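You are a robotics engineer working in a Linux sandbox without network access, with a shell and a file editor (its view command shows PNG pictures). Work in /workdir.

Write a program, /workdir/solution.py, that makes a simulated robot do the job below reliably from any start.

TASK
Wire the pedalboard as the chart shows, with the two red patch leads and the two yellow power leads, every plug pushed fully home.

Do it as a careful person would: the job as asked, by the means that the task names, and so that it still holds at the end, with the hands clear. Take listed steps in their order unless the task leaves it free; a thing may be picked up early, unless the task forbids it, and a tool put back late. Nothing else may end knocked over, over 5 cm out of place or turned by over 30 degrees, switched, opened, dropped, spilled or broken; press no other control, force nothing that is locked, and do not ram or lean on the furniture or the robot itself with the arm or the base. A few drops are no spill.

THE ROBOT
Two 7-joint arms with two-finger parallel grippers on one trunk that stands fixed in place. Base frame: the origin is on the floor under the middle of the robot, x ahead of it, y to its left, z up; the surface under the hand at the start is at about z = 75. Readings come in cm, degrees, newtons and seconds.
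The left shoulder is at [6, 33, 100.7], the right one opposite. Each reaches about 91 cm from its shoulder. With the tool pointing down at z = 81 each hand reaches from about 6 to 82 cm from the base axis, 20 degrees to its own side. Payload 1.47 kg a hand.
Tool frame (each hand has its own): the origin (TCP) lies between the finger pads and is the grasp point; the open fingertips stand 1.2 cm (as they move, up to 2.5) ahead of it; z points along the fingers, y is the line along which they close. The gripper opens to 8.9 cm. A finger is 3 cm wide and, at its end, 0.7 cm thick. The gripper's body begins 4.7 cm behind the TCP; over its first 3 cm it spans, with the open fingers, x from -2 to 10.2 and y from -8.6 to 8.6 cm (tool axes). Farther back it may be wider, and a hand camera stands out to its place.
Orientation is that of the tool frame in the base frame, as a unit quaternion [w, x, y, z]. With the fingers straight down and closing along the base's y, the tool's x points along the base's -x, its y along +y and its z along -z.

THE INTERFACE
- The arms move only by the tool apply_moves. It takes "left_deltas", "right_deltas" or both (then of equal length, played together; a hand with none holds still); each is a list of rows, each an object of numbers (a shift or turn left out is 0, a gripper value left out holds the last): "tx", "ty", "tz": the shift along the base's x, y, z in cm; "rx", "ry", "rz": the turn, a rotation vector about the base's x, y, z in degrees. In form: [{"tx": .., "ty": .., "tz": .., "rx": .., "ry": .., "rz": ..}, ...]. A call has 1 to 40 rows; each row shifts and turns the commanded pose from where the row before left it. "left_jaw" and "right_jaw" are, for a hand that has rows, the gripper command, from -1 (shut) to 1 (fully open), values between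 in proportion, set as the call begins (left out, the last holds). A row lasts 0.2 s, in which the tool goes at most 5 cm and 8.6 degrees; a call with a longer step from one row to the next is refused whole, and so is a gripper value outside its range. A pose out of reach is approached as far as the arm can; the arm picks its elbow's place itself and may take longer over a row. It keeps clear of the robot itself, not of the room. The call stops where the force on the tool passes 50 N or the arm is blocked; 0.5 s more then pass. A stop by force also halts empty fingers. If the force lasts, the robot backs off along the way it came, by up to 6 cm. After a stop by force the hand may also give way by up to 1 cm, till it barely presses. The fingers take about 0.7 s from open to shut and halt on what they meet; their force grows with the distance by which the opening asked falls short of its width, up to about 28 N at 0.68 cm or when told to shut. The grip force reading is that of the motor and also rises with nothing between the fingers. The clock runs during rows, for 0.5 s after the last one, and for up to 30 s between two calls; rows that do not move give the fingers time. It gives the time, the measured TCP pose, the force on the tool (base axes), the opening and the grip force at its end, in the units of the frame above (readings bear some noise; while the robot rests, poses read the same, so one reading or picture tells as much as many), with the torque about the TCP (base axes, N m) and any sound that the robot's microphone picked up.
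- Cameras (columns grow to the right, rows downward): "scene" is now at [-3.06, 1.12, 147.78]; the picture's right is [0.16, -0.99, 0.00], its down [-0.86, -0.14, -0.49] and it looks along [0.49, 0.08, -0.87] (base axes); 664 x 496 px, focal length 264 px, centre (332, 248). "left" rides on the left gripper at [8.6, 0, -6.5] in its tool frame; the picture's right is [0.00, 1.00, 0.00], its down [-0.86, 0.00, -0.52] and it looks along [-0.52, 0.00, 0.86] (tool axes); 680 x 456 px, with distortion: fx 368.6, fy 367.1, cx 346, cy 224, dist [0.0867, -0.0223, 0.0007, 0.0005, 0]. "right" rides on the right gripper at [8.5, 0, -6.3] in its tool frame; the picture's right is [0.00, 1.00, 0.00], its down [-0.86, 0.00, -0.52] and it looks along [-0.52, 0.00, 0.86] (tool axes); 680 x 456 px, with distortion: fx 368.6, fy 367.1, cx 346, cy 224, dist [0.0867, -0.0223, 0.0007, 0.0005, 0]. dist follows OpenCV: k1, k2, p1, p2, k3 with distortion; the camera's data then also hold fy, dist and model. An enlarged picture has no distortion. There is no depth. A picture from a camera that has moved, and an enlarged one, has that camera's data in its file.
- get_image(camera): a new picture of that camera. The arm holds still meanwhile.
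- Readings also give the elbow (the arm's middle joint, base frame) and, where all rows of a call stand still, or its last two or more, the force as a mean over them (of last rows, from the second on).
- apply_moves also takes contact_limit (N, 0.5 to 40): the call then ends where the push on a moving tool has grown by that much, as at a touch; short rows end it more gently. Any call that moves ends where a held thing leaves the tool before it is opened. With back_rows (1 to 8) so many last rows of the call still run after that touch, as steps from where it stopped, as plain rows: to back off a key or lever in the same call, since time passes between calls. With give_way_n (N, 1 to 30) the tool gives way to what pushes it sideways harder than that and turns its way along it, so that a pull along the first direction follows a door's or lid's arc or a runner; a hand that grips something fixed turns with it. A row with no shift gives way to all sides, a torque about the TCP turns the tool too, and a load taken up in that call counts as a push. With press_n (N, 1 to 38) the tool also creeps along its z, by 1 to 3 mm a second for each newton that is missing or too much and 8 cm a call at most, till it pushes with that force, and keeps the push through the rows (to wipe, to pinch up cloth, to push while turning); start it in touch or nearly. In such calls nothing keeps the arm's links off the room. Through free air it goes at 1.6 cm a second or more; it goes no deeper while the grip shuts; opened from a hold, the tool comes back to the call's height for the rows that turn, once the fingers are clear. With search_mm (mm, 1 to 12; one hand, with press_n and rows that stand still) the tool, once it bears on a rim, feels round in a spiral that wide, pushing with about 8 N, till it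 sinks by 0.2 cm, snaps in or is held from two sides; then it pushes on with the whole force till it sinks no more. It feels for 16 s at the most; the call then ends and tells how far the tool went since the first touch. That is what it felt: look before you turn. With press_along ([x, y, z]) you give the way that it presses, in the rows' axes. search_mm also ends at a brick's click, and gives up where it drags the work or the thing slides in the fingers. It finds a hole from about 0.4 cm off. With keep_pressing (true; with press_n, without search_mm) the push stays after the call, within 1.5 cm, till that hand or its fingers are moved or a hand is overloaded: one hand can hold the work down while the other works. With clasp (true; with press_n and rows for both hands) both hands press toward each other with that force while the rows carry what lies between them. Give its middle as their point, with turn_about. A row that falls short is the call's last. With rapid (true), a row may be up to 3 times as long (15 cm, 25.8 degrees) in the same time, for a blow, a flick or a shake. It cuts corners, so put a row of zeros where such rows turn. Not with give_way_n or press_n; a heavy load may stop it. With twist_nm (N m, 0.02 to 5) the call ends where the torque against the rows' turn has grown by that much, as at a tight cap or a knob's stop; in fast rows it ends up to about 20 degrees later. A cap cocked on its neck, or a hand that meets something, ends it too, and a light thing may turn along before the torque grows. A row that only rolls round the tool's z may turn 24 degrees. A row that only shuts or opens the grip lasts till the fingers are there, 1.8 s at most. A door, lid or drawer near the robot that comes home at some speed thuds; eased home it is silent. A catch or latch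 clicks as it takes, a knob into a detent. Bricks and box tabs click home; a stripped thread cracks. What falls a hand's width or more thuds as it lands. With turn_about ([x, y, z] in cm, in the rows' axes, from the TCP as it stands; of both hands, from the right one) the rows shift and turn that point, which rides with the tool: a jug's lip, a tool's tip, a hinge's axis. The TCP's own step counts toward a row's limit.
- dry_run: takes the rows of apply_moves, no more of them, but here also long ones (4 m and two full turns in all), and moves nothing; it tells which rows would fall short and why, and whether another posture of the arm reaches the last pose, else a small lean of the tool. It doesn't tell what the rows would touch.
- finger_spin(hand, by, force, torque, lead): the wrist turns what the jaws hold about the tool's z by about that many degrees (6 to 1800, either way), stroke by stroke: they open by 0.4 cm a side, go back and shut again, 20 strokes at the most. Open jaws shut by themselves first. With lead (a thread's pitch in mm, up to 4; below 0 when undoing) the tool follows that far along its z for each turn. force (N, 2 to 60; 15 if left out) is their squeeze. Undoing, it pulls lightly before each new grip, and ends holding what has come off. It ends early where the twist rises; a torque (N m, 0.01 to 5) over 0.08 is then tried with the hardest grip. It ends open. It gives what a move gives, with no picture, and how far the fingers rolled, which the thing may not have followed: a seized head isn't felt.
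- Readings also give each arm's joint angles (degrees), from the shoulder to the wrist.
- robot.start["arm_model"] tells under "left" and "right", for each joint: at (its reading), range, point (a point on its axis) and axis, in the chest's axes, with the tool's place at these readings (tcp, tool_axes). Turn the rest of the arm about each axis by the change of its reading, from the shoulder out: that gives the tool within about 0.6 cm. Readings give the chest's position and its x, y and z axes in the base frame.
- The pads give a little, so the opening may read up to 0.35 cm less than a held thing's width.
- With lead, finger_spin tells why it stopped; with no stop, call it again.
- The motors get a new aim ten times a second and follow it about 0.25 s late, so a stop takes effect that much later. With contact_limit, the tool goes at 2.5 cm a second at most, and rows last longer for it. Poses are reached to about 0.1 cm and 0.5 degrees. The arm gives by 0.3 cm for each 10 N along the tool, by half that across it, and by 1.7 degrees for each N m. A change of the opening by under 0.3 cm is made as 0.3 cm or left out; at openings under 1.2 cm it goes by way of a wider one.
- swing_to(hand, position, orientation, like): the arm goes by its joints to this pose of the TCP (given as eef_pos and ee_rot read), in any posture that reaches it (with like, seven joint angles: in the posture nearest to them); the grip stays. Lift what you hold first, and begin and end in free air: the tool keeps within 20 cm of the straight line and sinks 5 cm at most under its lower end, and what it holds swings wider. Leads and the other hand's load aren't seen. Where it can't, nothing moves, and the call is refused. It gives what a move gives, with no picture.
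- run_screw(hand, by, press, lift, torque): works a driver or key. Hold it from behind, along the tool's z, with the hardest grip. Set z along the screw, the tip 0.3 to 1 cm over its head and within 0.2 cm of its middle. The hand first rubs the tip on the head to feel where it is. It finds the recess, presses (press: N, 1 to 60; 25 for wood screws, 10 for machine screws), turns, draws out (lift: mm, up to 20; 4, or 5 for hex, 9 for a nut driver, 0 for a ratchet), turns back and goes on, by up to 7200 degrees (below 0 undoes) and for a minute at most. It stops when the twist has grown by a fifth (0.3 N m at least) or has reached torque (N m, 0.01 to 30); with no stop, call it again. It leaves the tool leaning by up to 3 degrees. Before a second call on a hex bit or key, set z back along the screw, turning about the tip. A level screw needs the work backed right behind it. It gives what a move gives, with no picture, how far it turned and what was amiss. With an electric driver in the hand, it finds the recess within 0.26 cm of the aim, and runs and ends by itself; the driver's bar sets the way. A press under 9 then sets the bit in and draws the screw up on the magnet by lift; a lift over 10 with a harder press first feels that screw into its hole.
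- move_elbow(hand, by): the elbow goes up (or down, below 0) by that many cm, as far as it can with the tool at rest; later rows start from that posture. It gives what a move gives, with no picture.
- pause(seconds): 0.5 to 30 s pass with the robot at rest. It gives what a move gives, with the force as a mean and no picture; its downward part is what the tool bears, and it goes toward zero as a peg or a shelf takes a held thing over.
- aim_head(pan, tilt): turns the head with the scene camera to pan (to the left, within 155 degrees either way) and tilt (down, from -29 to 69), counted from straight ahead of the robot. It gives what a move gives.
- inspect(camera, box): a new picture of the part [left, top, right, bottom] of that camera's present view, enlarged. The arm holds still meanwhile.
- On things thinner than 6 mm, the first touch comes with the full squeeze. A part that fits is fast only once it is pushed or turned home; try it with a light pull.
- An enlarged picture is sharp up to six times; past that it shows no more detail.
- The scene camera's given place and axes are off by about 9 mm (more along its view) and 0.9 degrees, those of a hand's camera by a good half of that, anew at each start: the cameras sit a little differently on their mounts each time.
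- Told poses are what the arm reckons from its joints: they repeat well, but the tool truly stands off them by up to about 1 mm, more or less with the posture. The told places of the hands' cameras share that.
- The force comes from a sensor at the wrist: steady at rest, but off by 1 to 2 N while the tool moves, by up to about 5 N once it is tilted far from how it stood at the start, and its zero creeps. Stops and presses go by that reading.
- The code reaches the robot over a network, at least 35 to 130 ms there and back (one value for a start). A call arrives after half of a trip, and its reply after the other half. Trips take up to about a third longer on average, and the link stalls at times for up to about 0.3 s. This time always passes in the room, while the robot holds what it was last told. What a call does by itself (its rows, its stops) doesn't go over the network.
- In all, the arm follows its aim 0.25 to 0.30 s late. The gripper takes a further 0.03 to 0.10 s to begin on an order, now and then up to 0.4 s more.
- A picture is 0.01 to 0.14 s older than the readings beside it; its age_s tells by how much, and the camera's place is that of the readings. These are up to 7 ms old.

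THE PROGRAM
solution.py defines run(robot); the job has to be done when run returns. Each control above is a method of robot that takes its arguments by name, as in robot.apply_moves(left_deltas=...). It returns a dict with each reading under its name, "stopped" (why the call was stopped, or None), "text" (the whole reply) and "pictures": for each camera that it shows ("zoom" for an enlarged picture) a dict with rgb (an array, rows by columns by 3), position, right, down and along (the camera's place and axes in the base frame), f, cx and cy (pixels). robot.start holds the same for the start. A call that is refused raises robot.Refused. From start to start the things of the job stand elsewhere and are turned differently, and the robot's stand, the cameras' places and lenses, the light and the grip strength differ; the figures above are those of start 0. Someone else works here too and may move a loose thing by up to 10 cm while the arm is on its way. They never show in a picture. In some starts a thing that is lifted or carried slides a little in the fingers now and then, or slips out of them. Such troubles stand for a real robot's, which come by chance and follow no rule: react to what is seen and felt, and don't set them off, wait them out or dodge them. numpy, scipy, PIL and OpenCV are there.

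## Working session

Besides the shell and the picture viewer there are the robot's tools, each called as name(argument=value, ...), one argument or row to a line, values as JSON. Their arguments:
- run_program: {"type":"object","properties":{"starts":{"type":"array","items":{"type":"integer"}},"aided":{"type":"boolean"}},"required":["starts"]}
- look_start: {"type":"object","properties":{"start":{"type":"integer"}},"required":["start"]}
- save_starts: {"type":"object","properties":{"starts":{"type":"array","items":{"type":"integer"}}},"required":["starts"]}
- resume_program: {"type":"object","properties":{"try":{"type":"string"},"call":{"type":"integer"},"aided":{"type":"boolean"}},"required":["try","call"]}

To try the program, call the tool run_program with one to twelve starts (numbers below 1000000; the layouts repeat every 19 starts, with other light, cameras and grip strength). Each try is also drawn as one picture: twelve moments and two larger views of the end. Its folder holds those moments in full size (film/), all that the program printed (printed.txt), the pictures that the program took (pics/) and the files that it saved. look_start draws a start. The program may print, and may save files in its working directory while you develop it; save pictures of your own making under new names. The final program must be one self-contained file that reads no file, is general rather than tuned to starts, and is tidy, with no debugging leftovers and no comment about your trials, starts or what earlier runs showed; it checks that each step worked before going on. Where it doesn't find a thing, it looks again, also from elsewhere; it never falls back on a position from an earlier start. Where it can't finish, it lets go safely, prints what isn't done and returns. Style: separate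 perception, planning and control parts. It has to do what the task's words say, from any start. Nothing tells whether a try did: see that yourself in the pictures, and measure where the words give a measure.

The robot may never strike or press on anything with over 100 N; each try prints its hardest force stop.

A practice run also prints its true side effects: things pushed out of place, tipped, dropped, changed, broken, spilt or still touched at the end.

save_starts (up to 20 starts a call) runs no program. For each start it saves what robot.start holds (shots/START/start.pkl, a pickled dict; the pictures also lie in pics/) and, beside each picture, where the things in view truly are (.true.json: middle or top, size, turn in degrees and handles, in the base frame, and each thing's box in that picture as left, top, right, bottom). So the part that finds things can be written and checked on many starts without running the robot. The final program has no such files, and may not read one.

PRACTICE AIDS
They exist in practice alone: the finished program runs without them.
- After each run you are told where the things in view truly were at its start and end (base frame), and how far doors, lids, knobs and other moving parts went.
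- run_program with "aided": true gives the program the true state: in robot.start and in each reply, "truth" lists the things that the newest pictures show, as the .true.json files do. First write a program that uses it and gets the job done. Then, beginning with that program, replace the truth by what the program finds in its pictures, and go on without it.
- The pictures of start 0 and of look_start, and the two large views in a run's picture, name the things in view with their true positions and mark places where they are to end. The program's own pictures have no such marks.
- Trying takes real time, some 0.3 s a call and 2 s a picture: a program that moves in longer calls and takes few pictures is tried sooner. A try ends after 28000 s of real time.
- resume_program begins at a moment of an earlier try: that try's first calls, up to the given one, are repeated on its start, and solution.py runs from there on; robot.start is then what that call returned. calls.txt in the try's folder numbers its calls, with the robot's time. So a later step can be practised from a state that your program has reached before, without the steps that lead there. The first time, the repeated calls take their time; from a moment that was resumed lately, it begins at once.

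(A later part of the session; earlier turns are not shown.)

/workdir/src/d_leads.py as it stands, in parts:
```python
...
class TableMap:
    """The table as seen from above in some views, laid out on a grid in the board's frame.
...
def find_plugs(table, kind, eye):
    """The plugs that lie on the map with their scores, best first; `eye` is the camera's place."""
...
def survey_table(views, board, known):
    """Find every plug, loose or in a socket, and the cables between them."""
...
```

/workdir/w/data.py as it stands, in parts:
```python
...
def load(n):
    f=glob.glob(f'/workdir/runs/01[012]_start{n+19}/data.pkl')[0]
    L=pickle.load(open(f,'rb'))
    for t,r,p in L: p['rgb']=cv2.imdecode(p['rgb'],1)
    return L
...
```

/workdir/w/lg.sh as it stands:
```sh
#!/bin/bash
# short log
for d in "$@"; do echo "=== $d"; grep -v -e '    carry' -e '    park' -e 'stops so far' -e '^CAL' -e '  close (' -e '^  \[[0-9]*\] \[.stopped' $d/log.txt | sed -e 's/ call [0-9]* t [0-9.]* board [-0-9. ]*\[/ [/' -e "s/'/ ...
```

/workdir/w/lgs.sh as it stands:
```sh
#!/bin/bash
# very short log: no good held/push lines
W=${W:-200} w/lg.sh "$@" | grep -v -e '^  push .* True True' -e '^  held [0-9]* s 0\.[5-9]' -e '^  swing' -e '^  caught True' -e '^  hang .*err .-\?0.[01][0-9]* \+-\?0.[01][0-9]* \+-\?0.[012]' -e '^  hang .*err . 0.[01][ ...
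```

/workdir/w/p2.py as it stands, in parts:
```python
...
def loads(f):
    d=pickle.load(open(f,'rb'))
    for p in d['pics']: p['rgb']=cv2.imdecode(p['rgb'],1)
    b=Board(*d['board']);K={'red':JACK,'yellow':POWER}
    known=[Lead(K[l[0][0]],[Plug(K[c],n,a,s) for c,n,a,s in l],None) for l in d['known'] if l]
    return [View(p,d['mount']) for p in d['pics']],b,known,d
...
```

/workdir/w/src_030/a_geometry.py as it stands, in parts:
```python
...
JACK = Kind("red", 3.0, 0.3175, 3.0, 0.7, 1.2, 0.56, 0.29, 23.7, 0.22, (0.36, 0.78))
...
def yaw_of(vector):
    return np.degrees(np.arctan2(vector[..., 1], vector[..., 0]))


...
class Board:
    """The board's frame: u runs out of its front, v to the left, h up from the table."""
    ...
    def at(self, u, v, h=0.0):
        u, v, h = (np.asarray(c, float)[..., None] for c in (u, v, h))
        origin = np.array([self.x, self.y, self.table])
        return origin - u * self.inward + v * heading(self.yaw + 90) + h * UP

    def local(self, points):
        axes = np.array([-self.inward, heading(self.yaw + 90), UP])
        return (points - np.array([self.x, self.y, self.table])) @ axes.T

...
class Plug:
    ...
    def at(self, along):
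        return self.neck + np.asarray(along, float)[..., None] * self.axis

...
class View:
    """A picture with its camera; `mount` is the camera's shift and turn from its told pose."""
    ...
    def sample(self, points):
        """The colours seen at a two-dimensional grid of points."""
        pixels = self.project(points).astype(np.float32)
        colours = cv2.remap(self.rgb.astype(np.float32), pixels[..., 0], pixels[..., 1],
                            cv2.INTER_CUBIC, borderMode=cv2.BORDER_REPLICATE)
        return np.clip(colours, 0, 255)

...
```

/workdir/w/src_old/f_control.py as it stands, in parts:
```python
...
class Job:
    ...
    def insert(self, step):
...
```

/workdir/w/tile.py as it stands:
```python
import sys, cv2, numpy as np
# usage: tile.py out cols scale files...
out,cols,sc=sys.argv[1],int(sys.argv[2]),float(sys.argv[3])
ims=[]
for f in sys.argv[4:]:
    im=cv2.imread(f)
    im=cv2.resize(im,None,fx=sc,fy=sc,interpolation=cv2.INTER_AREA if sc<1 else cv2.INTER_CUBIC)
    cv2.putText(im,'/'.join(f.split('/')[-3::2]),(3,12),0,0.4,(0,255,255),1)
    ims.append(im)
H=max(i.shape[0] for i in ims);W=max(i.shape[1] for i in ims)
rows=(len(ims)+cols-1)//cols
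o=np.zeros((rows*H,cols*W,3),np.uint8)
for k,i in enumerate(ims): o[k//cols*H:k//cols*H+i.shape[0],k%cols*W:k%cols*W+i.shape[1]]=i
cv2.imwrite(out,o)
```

```bash
cd /workdir && W=190 w/lgs.sh runs/032_start229 runs/032_start230 2>&1 | head -70; cat w/p2.py; cat w/roll.py; ls runs/032_start229
```

```text
=== runs/032_start229
SURVEY 1 [r:(10.4,-15.3,115)-(4.9,-12.9,114), r:(9.8,14.1,-101)-(4.0,12.9,-100), y:(22.4,-6.1,88)-(16.4,-6.6,89), y:(10.4,-1.6,-95)-(4.5,-1.9,-95)]
  TROUBLE 42 stopped in row 11 (left hand): TOUCH
SURVEY 2 [r:(10.4,-15.3,115)-(4.9,-12.9,114), r:(9.8,14.1,-100)-(4.0,12.9,-100), y:(22.4,-6.1,88)-(16.4,-6.6,89), y:(10.5,-1.6,-94)-(4.5,-1.9,-95)]
STEP r (9.8,14.1,-100)^ left -101/2.8 -> chorus IN  @(12.0,29.0)  c2.5
SURVEY 3 [r:chorus IN-(12.4,22.5,73), r:(10.4,-15.3,115)-(4.9,-12.9,114), y:(22.4,-6.1,88)-(16.4,-6.6,89), y:(10.5,-1.6,-94)-(4.5,-1.9,-95)]
STEP r (12.4,22.5,73) left 72/2.8 -> fuzz OUT    c0.7
SURVEY 4 [R1 r:(10.4,-15.3,115)-(4.9,-12.9,114), y:(22.4,-6.1,88)-(16.4,-6.6,89), y:(10.5,-1.6,-94)-(4.5,-1.9,-95)]
STEP y (10.5,-1.6,-94) right 84/2.4 -> TOW (11.5,-6.1)    c9.5
SURVEY 5 [R1 r:(10.4,-15.3,116)-(4.9,-12.9,114), y:(22.4,-6.1,88)-(16.4,-6.6,89), y:(4.3,-2.0,-99)-(11.4,-5.5,-99)]
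STEP r (10.4,-15.3,116) right 114/2.8 -> delay IN  @(12.0,-21.4)  c10.4
SURVEY 6 [R1 r:delay IN-(12.2,-15.0,-72), y:(22.4,-6.1,88)-(16.3,-6.6,89), y:(11.4,-5.5,-99)-(4.3,-1.9,-99)]
STEP r (12.2,-15.0,-72) right -73/2.8 -> chorus OUT    c1.2
SURVEY 7 [R1 R2 y:(22.4,-6.1,88)-(16.4,-6.6,89), y:(11.4,-5.5,-98)-(4.3,-2.0,-100)]
STEP y (16.4,-6.6,89) right 88/2.4 -> delay DC+supply 12V HANG w183 @(19.1,3.2)  c7.3
SURVEY 8 [R1 R2 Y1, y:(11.4,-5.5,-97)-(4.2,-1.9,-98)]
STEP y pinch(16.1,5.1) left -51/1.4 -> TOW (21.9,6.5)    c12.4
  TROUBLE 307 stopped in row 14 (left hand): TOUCH
SURVEY 9 [R1 R2 Y1, y:(13.8,1.0,-35)]
HANDVIEW 10 [R1 R2 Y1, y:(13.8,1.0,-35)]
HANDVIEW 11 [R1 R2 Y1, y:(14.0,1.0,-37)]
STEP y pinch(17.3,2.9) left -24/1.4 -> TOW (18.7,0.3)    c13.6
  [343] [heard: thud]
SURVEY 12 [R1 R2 Y1]
HANDVIEW 13 [R1 R2 Y1]
HANDVIEW 14 [R1 R2 Y1]
SURVEY 15 [R1 R2 Y1]
HANDVIEW 16 [R1 R2 Y1]
HANDVIEW 17 [R1 R2 Y1]
SURVEY 18 [R1 R2 Y1]
HANDVIEW 19 [R1 R2 Y1]
HANDVIEW 20 [R1 R2 Y1]
SURVEY 21 [R1 R2 Y1]
HANDVIEW 22 [R1 R2 Y1]
HANDVIEW 23 [R1 R2 Y1]
END real 1011 s
=== runs/032_start230
SURVEY 1 [r:(10.4,-14.5,106)-(4.6,-12.9,106), r:(10.6,6.7,-104)-(4.7,5.4,-104), y:(24.1,1.4,88)-(18.1,1.1,89), y:(19.0,-6.1,-96)-(24.9,-5.7,-96)]
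  TROUBLE 43 stopped in row 10 (left hand): TOUCH
SURVEY 2 [r:(10.4,-14.5,106)-(4.6,-12.9,106), r:(10.6,6.7,-103)-(4.7,5.4,-103), y:(24.1,1.4,88)-(18.1,1.1,89), y:(19.0,-6.1,-96)-(24.9,-5.7,-96)]
STEP r (10.6,6.7,-103) left -102/2.8 -> chorus IN  @(12.0,29.0)  c0.4
SURVEY 3 [r:chorus IN-(12.3,22.7,72), r:(10.4,-14.5,106)-(4.6,-12.9,106), y:(24.1,1.4,88)-(18.1,1.1,89), y:(19.0,-6.1,-96)-(24.9,-5.7,-96)]
STEP r (12.3,22.7,72) left 73/2.8 -> fuzz OUT    c0.7
SURVEY 4 [R1 r:(10.4,-14.5,106)-(4.6,-12.9,106), y:(19.0,-6.1,-96)-(24.9,-5.7,-96), y:(24.1,1.4,88)-(18.1,1.1,89)]
STEP r (10.4,-14.5,106) right 107/2.8 -> delay IN  @(12.0,-21.4)  c3.9
SURVEY 5 [R1 r:delay IN-(12.2,-15.4,-73), y:(19.4,-6.0,-101)-(24.9,-5.7,-96), y:(24.1,1.4,88)-(18.1,1.1,89)]
STEP r (12.2,-15.4,-73) right -72/2.8 -> chorus OUT    c1.3
SURVEY 6 [R1 R2 y:(19.4,-6.0,-101)-(24.9,-5.7,-96), y:(24.1,1.4,88)-(18.1,1.1,89)]
STEP y (19.4,-6.0,-101)^ left -100/2.4 -> TOW (21.2,-5.6)    c17.5
SURVEY 7 [R1 R2 y:(24.1,1.4,88)-(21.4,1.2,112), y:(25.0,-5.6,-95)-(21.2,-5.3,-102)]
STEP y (21.2,-5.3,-102) left -101/2.1 -> chorus DC+supply 9V HANG w-183 @(18.8,7.3)  c16.9
  [243] [heard: thud]
  TROUBLE 282 the board isnt where it was seen
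  TROUBLE 287 the board isnt where it was seen
  PUTDOWN [right] [0.96]
SURVEY 8 [R1 R2 y:(21.9,5.2,101)-(19.7,4.8,123), y:chorus DC]
HANDVIEW 9 [R1 R2 y:(19.6,4.9,123)-(21.8,5.3,99), y:chorus DC]
HANDVIEW 10 [R1 R2 y:(21.9,5.4,99)-(19.8,5.0,123), y:chorus DC]
STEP y pinch(15.9,-11.6) left -27/1.4 -> TOW (21.1,-14.5)    c24.3
SURVEY 11 [R1 R2 y:chorus DC-(13.9,10.1,159), y:(18.3,2.4,104)-(22.9,2.5,74)]
STEP y (18.3,2.4,104) right 106/2.4 -> delay DC+supply 12V HANG w211 @(19.0,-0.7)  c25.0
  hang 4 [ 0.15 -0.28  0.19] err [-0.05 -0.08  0.44] true [ 0.2  -0.2  -0.25] 4 0.2s
  hang 5 [ 0.15 -0.32  0.18] err [-0.05 -0.12  0.43] true [ 0.2  -0.2  -0.25] 4 0.2s
  TROUBLE 378 the board isnt where it was seen
  TROUBLE 383 the board isnt where it was seen
  PUTDOWN [right] [0.96]
SURVEY 12 [R1 R2 y:chorus DC-(14.8,9.4,165), y:delay DC-(8.9,-19.0,5)]
STEP y (8.9,-19.0,5) right 186/2.4 -> supply 12V    c5.6
  TROUBLE 407 the board isnt where it was seen
  PUTDOWN [right] [0.99]
import sys,time; sys.path.insert(0,'/workdir/w')
from lay import *
exec(open('/workdir/src/e_plan.py').read())
np.set_printoptions(precision=1,suppress=True,linewidth=200)
LINKS=[('fuzz OUT','chorus IN'),('chorus OUT','delay IN'),('chorus DC','supply 9V'),('delay DC','supply 12V')]
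def pl(b,p): return p.socket or "(%.0f,%.0f,%d)" % (*b.local(p.neck)[:2], wrap(yaw_of(p.axis) - b.yaw))
def uv(b,p): return "(%.0f,%.0f)"%tuple(b.local(p)[:2])
def how(st): return 'L'*(len(st.way)>4)+'B'*st.grasp.backward
def show(b,st):
    g=st.grasp;w=(pl(b,g.plug) if g.plug else 'pinch'+uv(b,g.pose.position))+('^' if 2.8<g.pose.position[2]-b.table<4 else '')
    to='+'.join(st.sockets.values()) if st.sockets else uv(b,st.way[-1].position)
    if not st.sockets: to="TOW"+uv(b,st.way[1].position)
    if st.sockets and len(st.sockets)==2: to=to[:5]+how(st)
    return f"{g.lead.kind.colour[0]}{w}>{to}{' @'+uv(b,st.spot) if st.spot is not None else ''} {g.hand[0]}{g.pose.yaw:.0f}/{g.opening:.1f} c{st.cost:.1f}"
def loads(f):
    d=pickle.load(open(f,'rb'))
    for p in d['pics']: p['rgb']=cv2.imdecode(p['rgb'],1)
    b=Board(*d['board']);K={'red':JACK,'yellow':POWER}
    known=[Lead(K[l[0][0]],[Plug(K[c],n,a,s) for c,n,a,s in l],None) for l in d['known'] if l]
    return [View(p,d['mount']) for p in d['pics']],b,known,d
def distinct(b,steps,n):
    out=[];seen=set()
    for x in steps:
        k=show(b,x).rsplit(' ',2)[0]
        if k not in seen: seen.add(k);out.append(show(b,x))
        if len(out)==n: break
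    return ' | '.join(out)
if __name__=='__main__':
  for f in sys.argv[1:] or range(19):
    if str(f).isdigit(): V,b=layout(int(f));known=[]
    else: V,b,known,d=loads(f)
    t0=time.time();s=survey_table(V,b,known);t1=time.time()
    st=next_steps(s,LINKS,[],[])
    print(str(f)[-20:],'%.1f %.1f'%(t1-t0,time.time()-t1),distinct(b,st,3))
# the order of steps that the planner picks when each step comes out as predicted
import sys; sys.path.insert(0,'/workdir/w')
from p2 import *
def wired(s,kind,link):
    b=s.board;(v0,_),(v1,_)=SOCKETS[link[0]],SOCKETS[link[1]];r=abs(v0-v1)/2;u0=kind.barrel+kind.boot
    leg=max((kind.cable-np.pi*r)/2,0);ru=r if leg else 11.5;a=np.linspace(0,np.pi,int(2*(kind.cable-2*leg)));t=np.arange(0,leg,.5)
    u=np.r_[u0+t,u0+leg+ru*np.sin(a),u0+t[::-1]];v=np.r_[v0+0*t,(v0+v1)/2+(v0-v1)/2*np.cos(a),v1+0*t];h=5.4-(u-u0)*(.17 if kind is JACK else .4)
    P=s.view.onto(b.at(u,v,np.maximum(h,.2)),b.table+.45);plugs=[plug_in_socket(b,n) for n in link]
    return Lead(kind,plugs,raised_cable(P,plugs,s.view,b))
def towed(st):
    l=st.grasp.lead;o=outline(l);d=dragged(l,st.way[0].position,(st.way[1].position-st.way[0].position)[None])[0]-o
    D=np.stack([np.interp(np.linspace(0,4,len(l.cable)),np.arange(5),d[:,k]) for k in range(3)],-1)*[1,1,0]
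    return Lead(l.kind,[Plug(p.kind,p.neck+f,p.axis) for p,f in zip(l.plugs,D[[0,-1]])],l.cable+D)
for n in map(int,sys.argv[1:]) if sys.argv[1:] else range(19):
    V,b=layout(n);s=survey_table(V,b,[]);out=[];taken=[]
    s.leads=[l for l in s.leads if not l.sockets];s.proud={}
    for _ in range(8):
        if not open_links(s,LINKS): break
        st=next_steps(s,LINKS,[],taken)[0];l=st.grasp.lead;taken.append(st)
        if st.sockets:
            link=next(k for k in LINKS if set(st.sockets.values())<=set(k));new=wired(s,l.kind,link);s.proud.update({x:0 for x in link})
            out.append(['R1','R2','Y2','Y1'][LINKS.index(link)]+show(b,st).split('>')[0][1:]+('@%.0f'%b.local(st.spot)[1])*(l.kind is JACK)+st.grasp.hand[0]+(how(st) if l.kind is POWER else '')+' c%.0f'%st.cost)
        else: new=towed(st);out.append(re.sub(r' [lr]-?\d+/\S+','',show(b,st)) if (re:=__import__('re')) else 0)
        s.leads=[x for x in s.leads if x is not l]+[new]
    print(n,' | '.join(out),flush=True)
calls.txt
film
film.png
hang01.pkl
hang02.pkl
held01.pkl
held02.pkl
held03.pkl
held04.pkl
held05.pkl
held06.pkl
log.txt
mounts.pkl
pics
printed.txt
solution.py
sv01.jpg
sv01.pkl
sv02.jpg
sv02.pkl
sv03.jpg
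sv03.pkl
sv04.jpg
sv04.pkl
sv05.jpg
sv05.pkl
sv06.jpg
sv06.pkl
sv07.jpg
sv07.pkl
sv08.jpg
sv08.pkl
sv09.jpg
sv09.pkl
sv10.jpg
sv10.pkl
sv11.jpg
sv11.pkl
sv12.jpg
sv12.pkl
sv13.jpg
sv13.pkl
sv14.jpg
sv14.pkl
sv15.jpg
sv15.pkl
sv16.jpg
sv16.pkl
sv17.jpg
sv17.pkl
sv18.jpg
sv18.pkl
sv19.jpg
sv19.pkl
sv20.jpg
sv20.pkl
sv21.jpg
sv21.pkl
sv22.jpg
sv22.pkl
sv23.jpg
sv23.pkl
```

```bash
cd /workdir && python3 w/tile.py w/t.png 2 0.75 runs/032_start229/sv07.jpg runs/032_start229/sv08.jpg runs/032_start229/sv09.jpg runs/032_start230/sv06.jpg runs/032_start230/sv07.jpg runs/032_start230/sv08.jpg runs/032_start232/sv07.jpg runs/032_start232/sv08.jpg
```

```text
(no output)
```

View /workdir/w/t.png

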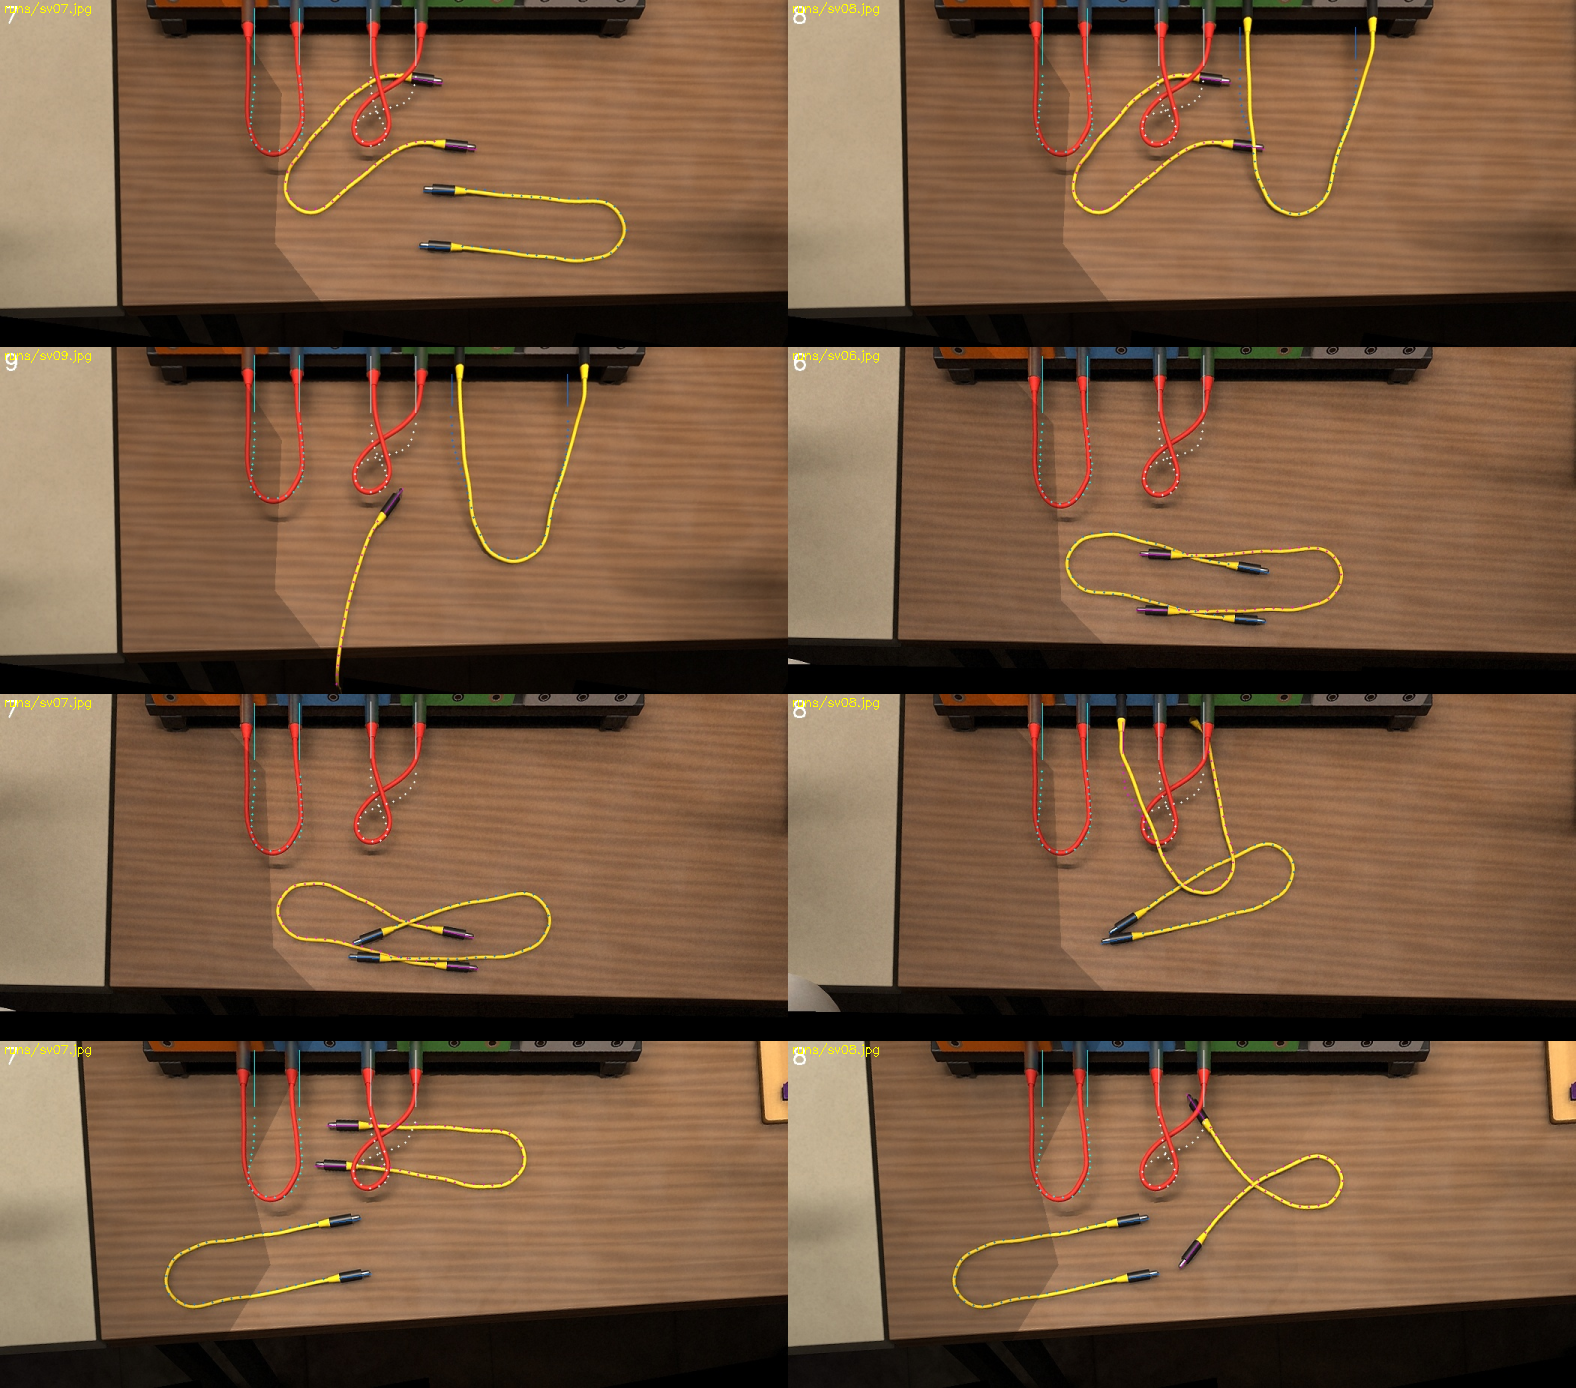

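```bash
cd /workdir && python3 w/tile.py w/t.png 2 0.85 runs/032_start240/sv03.jpg runs/032_start240/sv04.jpg runs/032_start237/sv13.jpg runs/032_start237/sv14.jpg runs/032_start241/sv07.jpg runs/032_start241/sv08.jpg; sed -n 105,125p runs/032_start240/calls.txt | cut -c1-120; ls runs/032_start240/pics | head -80 | tr '\n' ' '
```

```text
105 215.4 s apply_moves
106 215.5 s inspect
107 215.6 s inspect
108 215.8 s inspect
109 218.5 s dry_run
110 220.0 s apply_moves
111 223.8 s apply_moves
112 223.9 s get_image
113 225.4 s apply_moves
114 227.7 s apply_moves
115 229.1 s apply_moves
116 232.3 s apply_moves
117 236.4 s apply_moves
118 236.5 s inspect
119 236.6 s inspect
120 236.7 s inspect
121 239.4 s dry_run
122 240.9 s apply_moves
123 245.3 s apply_moves
124 245.4 s get_image
125 246.6 s apply_moves
000_left.json 000_left.png 000_right.json 000_right.png 000_scene.json 000_scene.png 004_scene.json 004_scene.png 005_zoom.json 005_zoom.png 006_zoom.json 006_zoom.png 007_zoom.json 007_zoom.png 010_left.json 010_left.png 012_left.json 012_left.png 015_left.json 015_left.png 017_left.json 017_left.png 019_left.json 019_left.png 022_left.json 022_left.png 026_right.json 026_right.png 028_right.json 028_right.png 031_right.json 031_right.png 033_right.json 033_right.png 035_right.json 035_right.png 038_right.json 038_right.png 040_zoom.json 040_zoom.png 041_zoom.json 041_zoom.png 042_zoom.json 042_zoom.png 044_zoom.json 044_zoom.png 045_zoom.json 045_zoom.png 060_zoom.json 060_zoom.png 062_zoom.json 062_zoom.png 063_zoom.json 063_zoom.png 068_left.json 068_left.png 082_zoom.json 082_zoom.png 083_zoom.json 083_zoom.png 084_zoom.json 084_zoom.png 089_right.json 089_right.png 100_zoom.json 100_zoom.png 131_zoom.json 131_zoom.png 132_zoom.json 132_zoom.png 133_zoom.json 133_zoom.png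 137_left.json 137_left.png 144_zoom.json 144_zoom.png 145_zoom.json 145_zoom.png 146_zoom.json 146_zoom.png 
```

View /workdir/w/t.png

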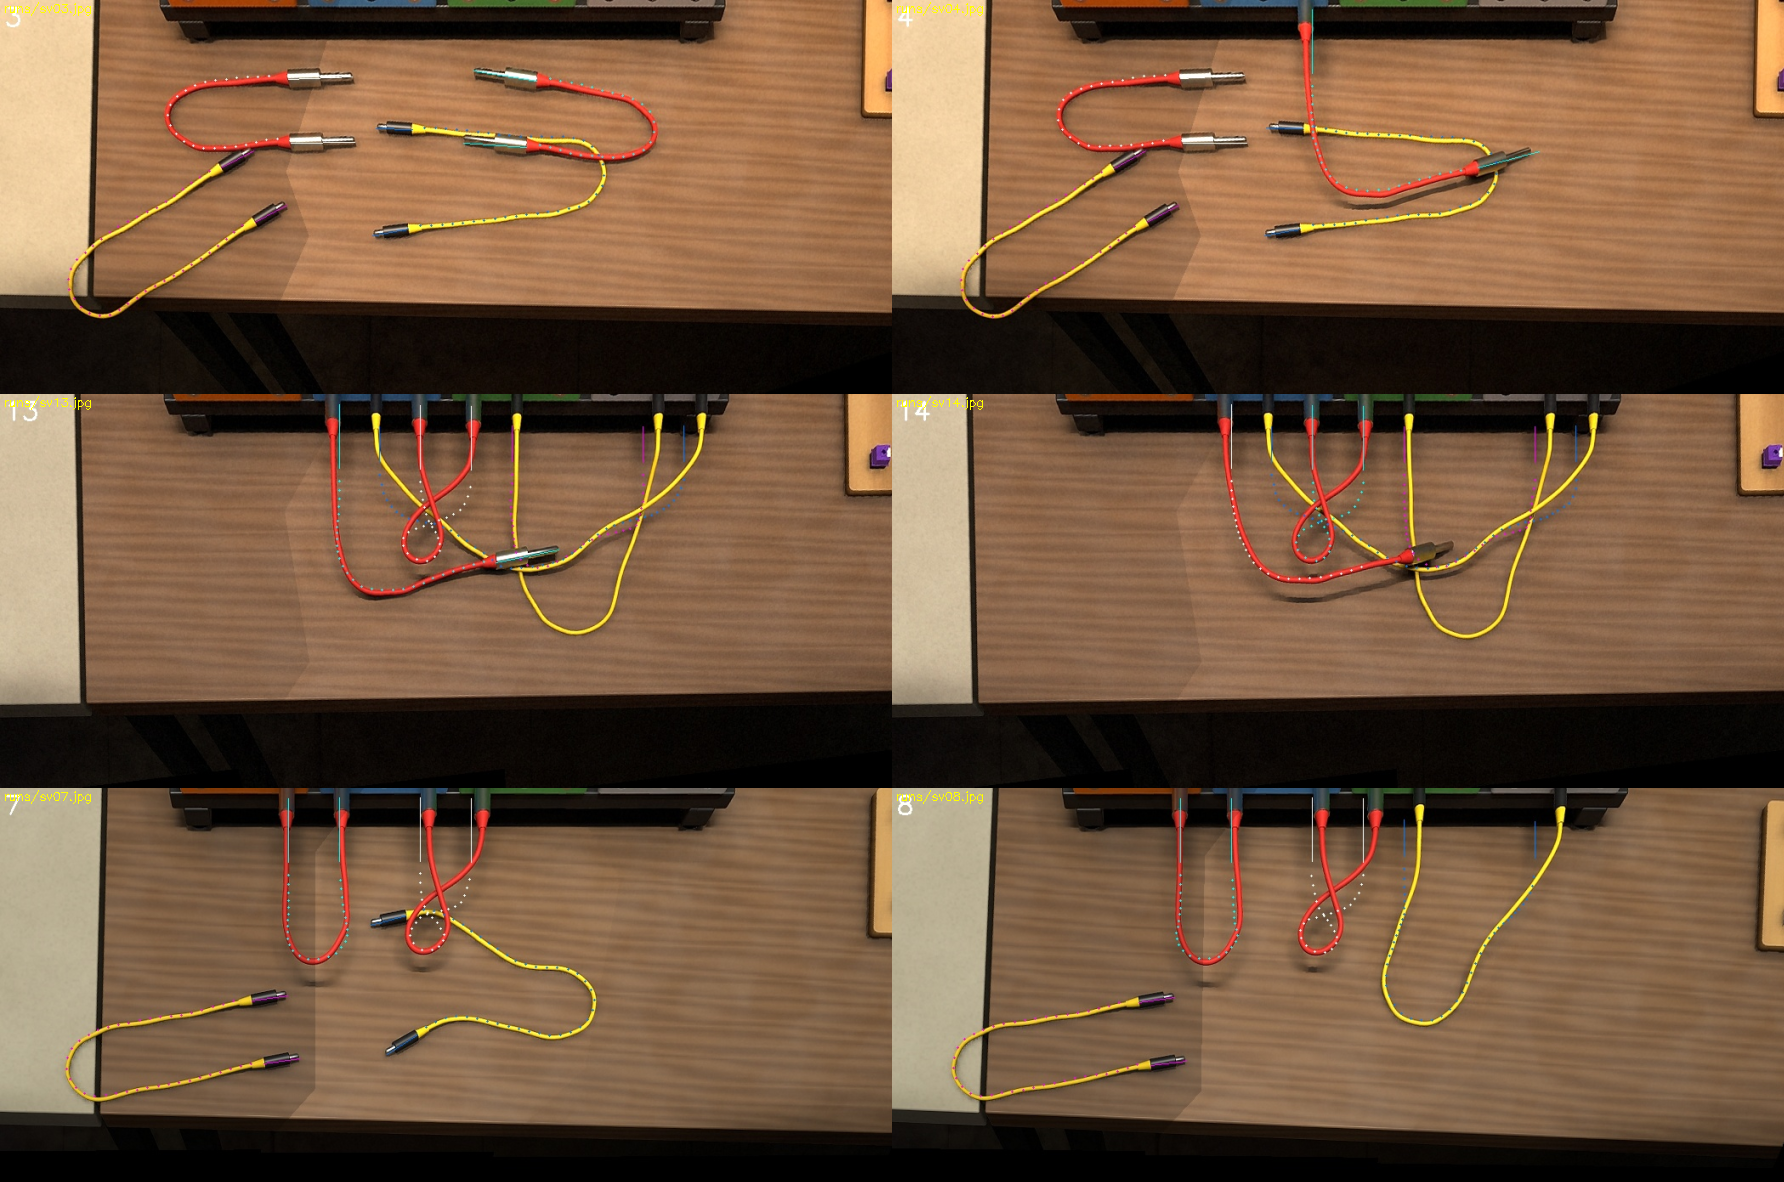

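```bash
cd /workdir && cat > w/tp.py <<'E'
# true loose plugs in surveys: board coords, height, tilt
import sys,glob; sys.path.insert(0,'/workdir/w')
from p2 import *
for f in sorted(sum((glob.glob(a) for a in sys.argv[1:]),[])):
    d=pickle.load(open(f,'rb'));b=Board(*d['board']);out=[]
    for t in d['truth'] or []:
        if t['name'].endswith('plug'):
            p=b.local(np.array(t['centre']))
            if p[0]>3 and (abs(t.get('tilt',90)-90)>7 or p[2]>1.05): out.append("%s %s tilt %s"%(t['name'][:5],p,t.get('tilt')))
    if out: print(f[5:],out)
E
python3 w/tp.py 'runs/03[0-2]*/sv*.pkl' | cut -c1-200
```

```text
030_start28/sv08.pkl ['power [ 27.7  33.3 -16.2] tilt 2', 'power [ 22.6  33.2 -22.2] tilt 3']
030_start28/sv09.pkl ['power [ 27.7  33.3 -16.2] tilt 2', 'power [ 22.6  33.2 -22.2] tilt 3']
030_start28/sv10.pkl ['power [ 27.7  33.3 -16.2] tilt 2', 'power [ 22.6  33.2 -22.2] tilt 3']
030_start28/sv11.pkl ['power [ 27.7  33.3 -16.2] tilt 2', 'power [ 22.6  33.2 -22.2] tilt 3']
030_start28/sv12.pkl ['power [ 27.7  33.3 -16.2] tilt 2', 'power [ 22.6  33.2 -22.2] tilt 3']
030_start28/sv13.pkl ['power [ 27.7  33.3 -16.2] tilt 2', 'power [ 22.6  33.2 -22.2] tilt 3']
030_start28/sv14.pkl ['power [ 27.7  33.3 -16.2] tilt 2', 'power [ 22.6  33.2 -22.2] tilt 3']
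030_start28/sv15.pkl ['power [ 27.7  33.3 -16.2] tilt 2', 'power [ 22.6  33.2 -22.2] tilt 3']
030_start28/sv16.pkl ['power [ 27.7  33.3 -16.2] tilt 2', 'power [ 22.6  33.2 -22.2] tilt 3']
030_start28/sv17.pkl ['power [ 27.7  33.3 -16.2] tilt 2', 'power [ 22.6  33.2 -22.2] tilt 3']
030_start28/sv18.pkl ['power [ 27.7  33.3 -16.2] tilt 2', 'power [ 22.6  33.2 -22.2] tilt 3']
030_start28/sv19.pkl ['power [ 27.7  33.3 -16.2] tilt 2', 'power [ 22.6  33.2 -22.2] tilt 3']
031_start19/sv03.pkl ['power [27.8  1.8 -1.2] tilt 61']
031_start36/sv03.pkl ['power [ 32.5 -18.2 -70.5] tilt 119']
031_start36/sv04.pkl ['power [ 32.5 -18.2 -70.5] tilt 119']
031_start36/sv05.pkl ['power [ 32.5 -18.2 -70.5] tilt 119']
032_start229/sv09.pkl ['power [ 27.7   5.4 -24.6] tilt 18']
032_start229/sv10.pkl ['power [ 27.6   5.6 -24.6] tilt 18']
032_start229/sv11.pkl ['power [ 27.6   5.6 -24.6] tilt 18']
032_start229/sv12.pkl ['power [ 34.9  11.8 -69.1] tilt 134']
032_start229/sv13.pkl ['power [ 34.9  11.8 -69.1] tilt 134']
032_start229/sv14.pkl ['power [ 34.9  11.8 -69.1] tilt 134']
032_start229/sv15.pkl ['power [ 34.9  11.8 -69.1] tilt 134']
032_start229/sv16.pkl ['power [ 34.9  11.8 -69.1] tilt 133']
032_start229/sv17.pkl ['power [ 34.9  11.8 -69.1] tilt 133']
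032_start229/sv18.pkl ['power [ 34.9  11.8 -69.1] tilt 133']
032_start229/sv19.pkl ['power [ 34.9  11.8 -69.1] tilt 133']
032_start229/sv20.pkl ['power [ 34.9  11.8 -69.1] tilt 133']
032_start229/sv21.pkl ['power [ 34.9  11.8 -69.1] tilt 133']
032_start229/sv22.pkl ['power [ 34.9  11.8 -69.2] tilt 132']
032_start229/sv23.pkl ['power [ 34.9  11.8 -69.2] tilt 132']
032_start230/sv12.pkl ['power [  8.7 -18.8   0.7] tilt 73']
032_start230/sv13.pkl ['power [  9.6 -18.8   0.7] tilt 75']
032_start230/sv14.pkl ['power [ 10.3 -18.2   0.7] tilt 76']
032_start230/sv15.pkl ['power [ 11.2 -18.2   0.7] tilt 75']
032_start230/sv16.pkl ['power [ 10.3 -18.    0.7] tilt 73']
032_start230/sv17.pkl ['power [ 10.6 -17.9   0.7] tilt 73']
032_start230/sv18.pkl ['power [ 6.8 -6.1  0.8] tilt 73']
032_start237/sv13.pkl ['jack  [11.8 -7.   1.2] tilt 91']
032_start237/sv14.pkl ['jack  [11.7 -8.3  1.7] tilt 63']
032_start237/sv15.pkl ['jack  [11.7 -8.3  1.7] tilt 63']
032_start237/sv16.pkl ['jack  [11.7 -8.3  1.7] tilt 63']
032_start237/sv17.pkl ['jack  [11.8 -8.1  1.5] tilt 66']
032_start237/sv18.pkl ['jack  [11.8 -7.5  1.2] tilt 91']
032_start240/sv04.pkl ['jack  [ 11.5 -14.9   1. ] tilt 78']
032_start240/sv05.pkl ['jack  [ 11.5 -14.9   1. ] tilt 78']
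```

```bash
cd /workdir && ls runs/032_start240/pics/*.png | sed 's/.*\///' | sed -n 36,52p | tr '\n' ' '; P=runs/032_start240/pics; python3 w/tile.py w/t.png 2 1.0 $P/137_left.png $(ls $P/15*_right.png | head -1) $(ls $P/16*_zoom.png | head -1)
```

```text
133_zoom.png 137_left.png 144_zoom.png 145_zoom.png 146_zoom.png 151_right.png 160_zoom.png 186_zoom.png 187_zoom.png 188_zoom.png 192_right.png 201_zoom.png 229_zoom.png 230_zoom.png 231_zoom.png 235_left.png 245_right.png 
```

View /workdir/w/t.png

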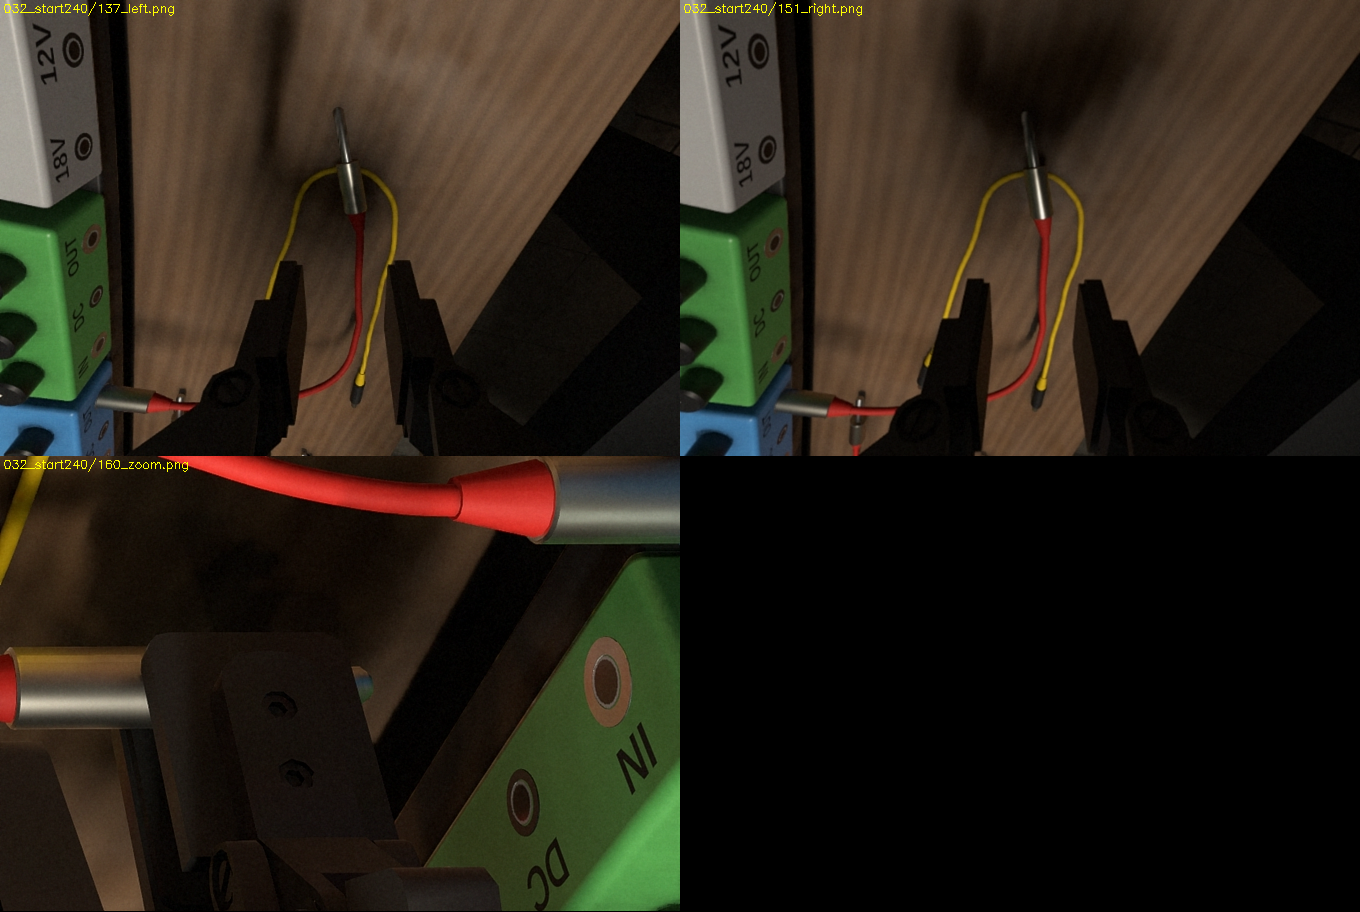

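```bash
cd /workdir && cat > w/d3.py <<'E'
import sys,json; sys.path.insert(0,'/workdir/w')
from p2 import *
R='runs/032_start240/';V,b,known,d=loads(R+'sv04.pkl');s=survey_table(V,b,known)
M=pickle.load(open(R+'mounts.pkl','rb'))
plug=[p for l in s.leads if l.sockets for p in l.plugs if not p.socket][0]
print(b.local(plug.neck),yaw_of(plug.axis)-b.yaw)
for f,h in (('137_left','left'),('151_right','right')):
    p=json.load(open(R+'pics/'+f+'.json'));p['rgb']=cv2.imread(R+'pics/'+f+'.png')[:,:,::-1].copy()
    v=View(p,M[h]);u,vv,_=b.local(plug.at(1.5))
    t=TableMap([v],b,(u-8,u+8),(vv-8,vv+8),0.05)
    for sc,x in find_plugs(t,JACK,v.position): print(f,'%.2f'%sc,b.local(x.neck),yaw_of(x.axis)-b.yaw)
    cv2.imwrite('w/%s.png'%h,np.hstack([np.clip(v.sample(t.points)*1.5,0,255)[:,:,::-1],255*np.dstack([t.layers[k] for k in('solid','yellow','red')])]))
print([ (b.local(np.array(t['centre'])),t['yaw']+90-b.yaw,t['tilt']) for t in d['truth'] if t['name'].startswith('jack p')])
E
python3 w/d3.py; python3 w/tile.py w/t.png 2 1.0 w/left.png w/right.png
```

```text
[ 11.8 -13.2   0.7] -74.6131826833956
137_left 0.51 [ 12.7 -12.3   0.7] -64.731426405426
137_left 0.25 [ 12.8 -11.2   0.7] 68.51060843504052
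151_right 0.59 [ 12.7 -12.1   0.7] -67.68723105643585
[(array([ 3.4, 12.4,  0.7]), np.float64(-88.29854005533696), 90), (array([ 9.4, 12.1,  0.7]), np.float64(-88.29854005533696), 90), (array([0.5, 2.5, 5.4]), np.float64(-0.2985400553369584), 90), (array([ 11.5, -14.9,   1. ]), np.float64(-78.29854005533696), 78)][ WARN:0@2.173] global loadsave.cpp:1063 imwrite_ Unsupported depth image for selected encoder is fallbacked to CV_8U.
```

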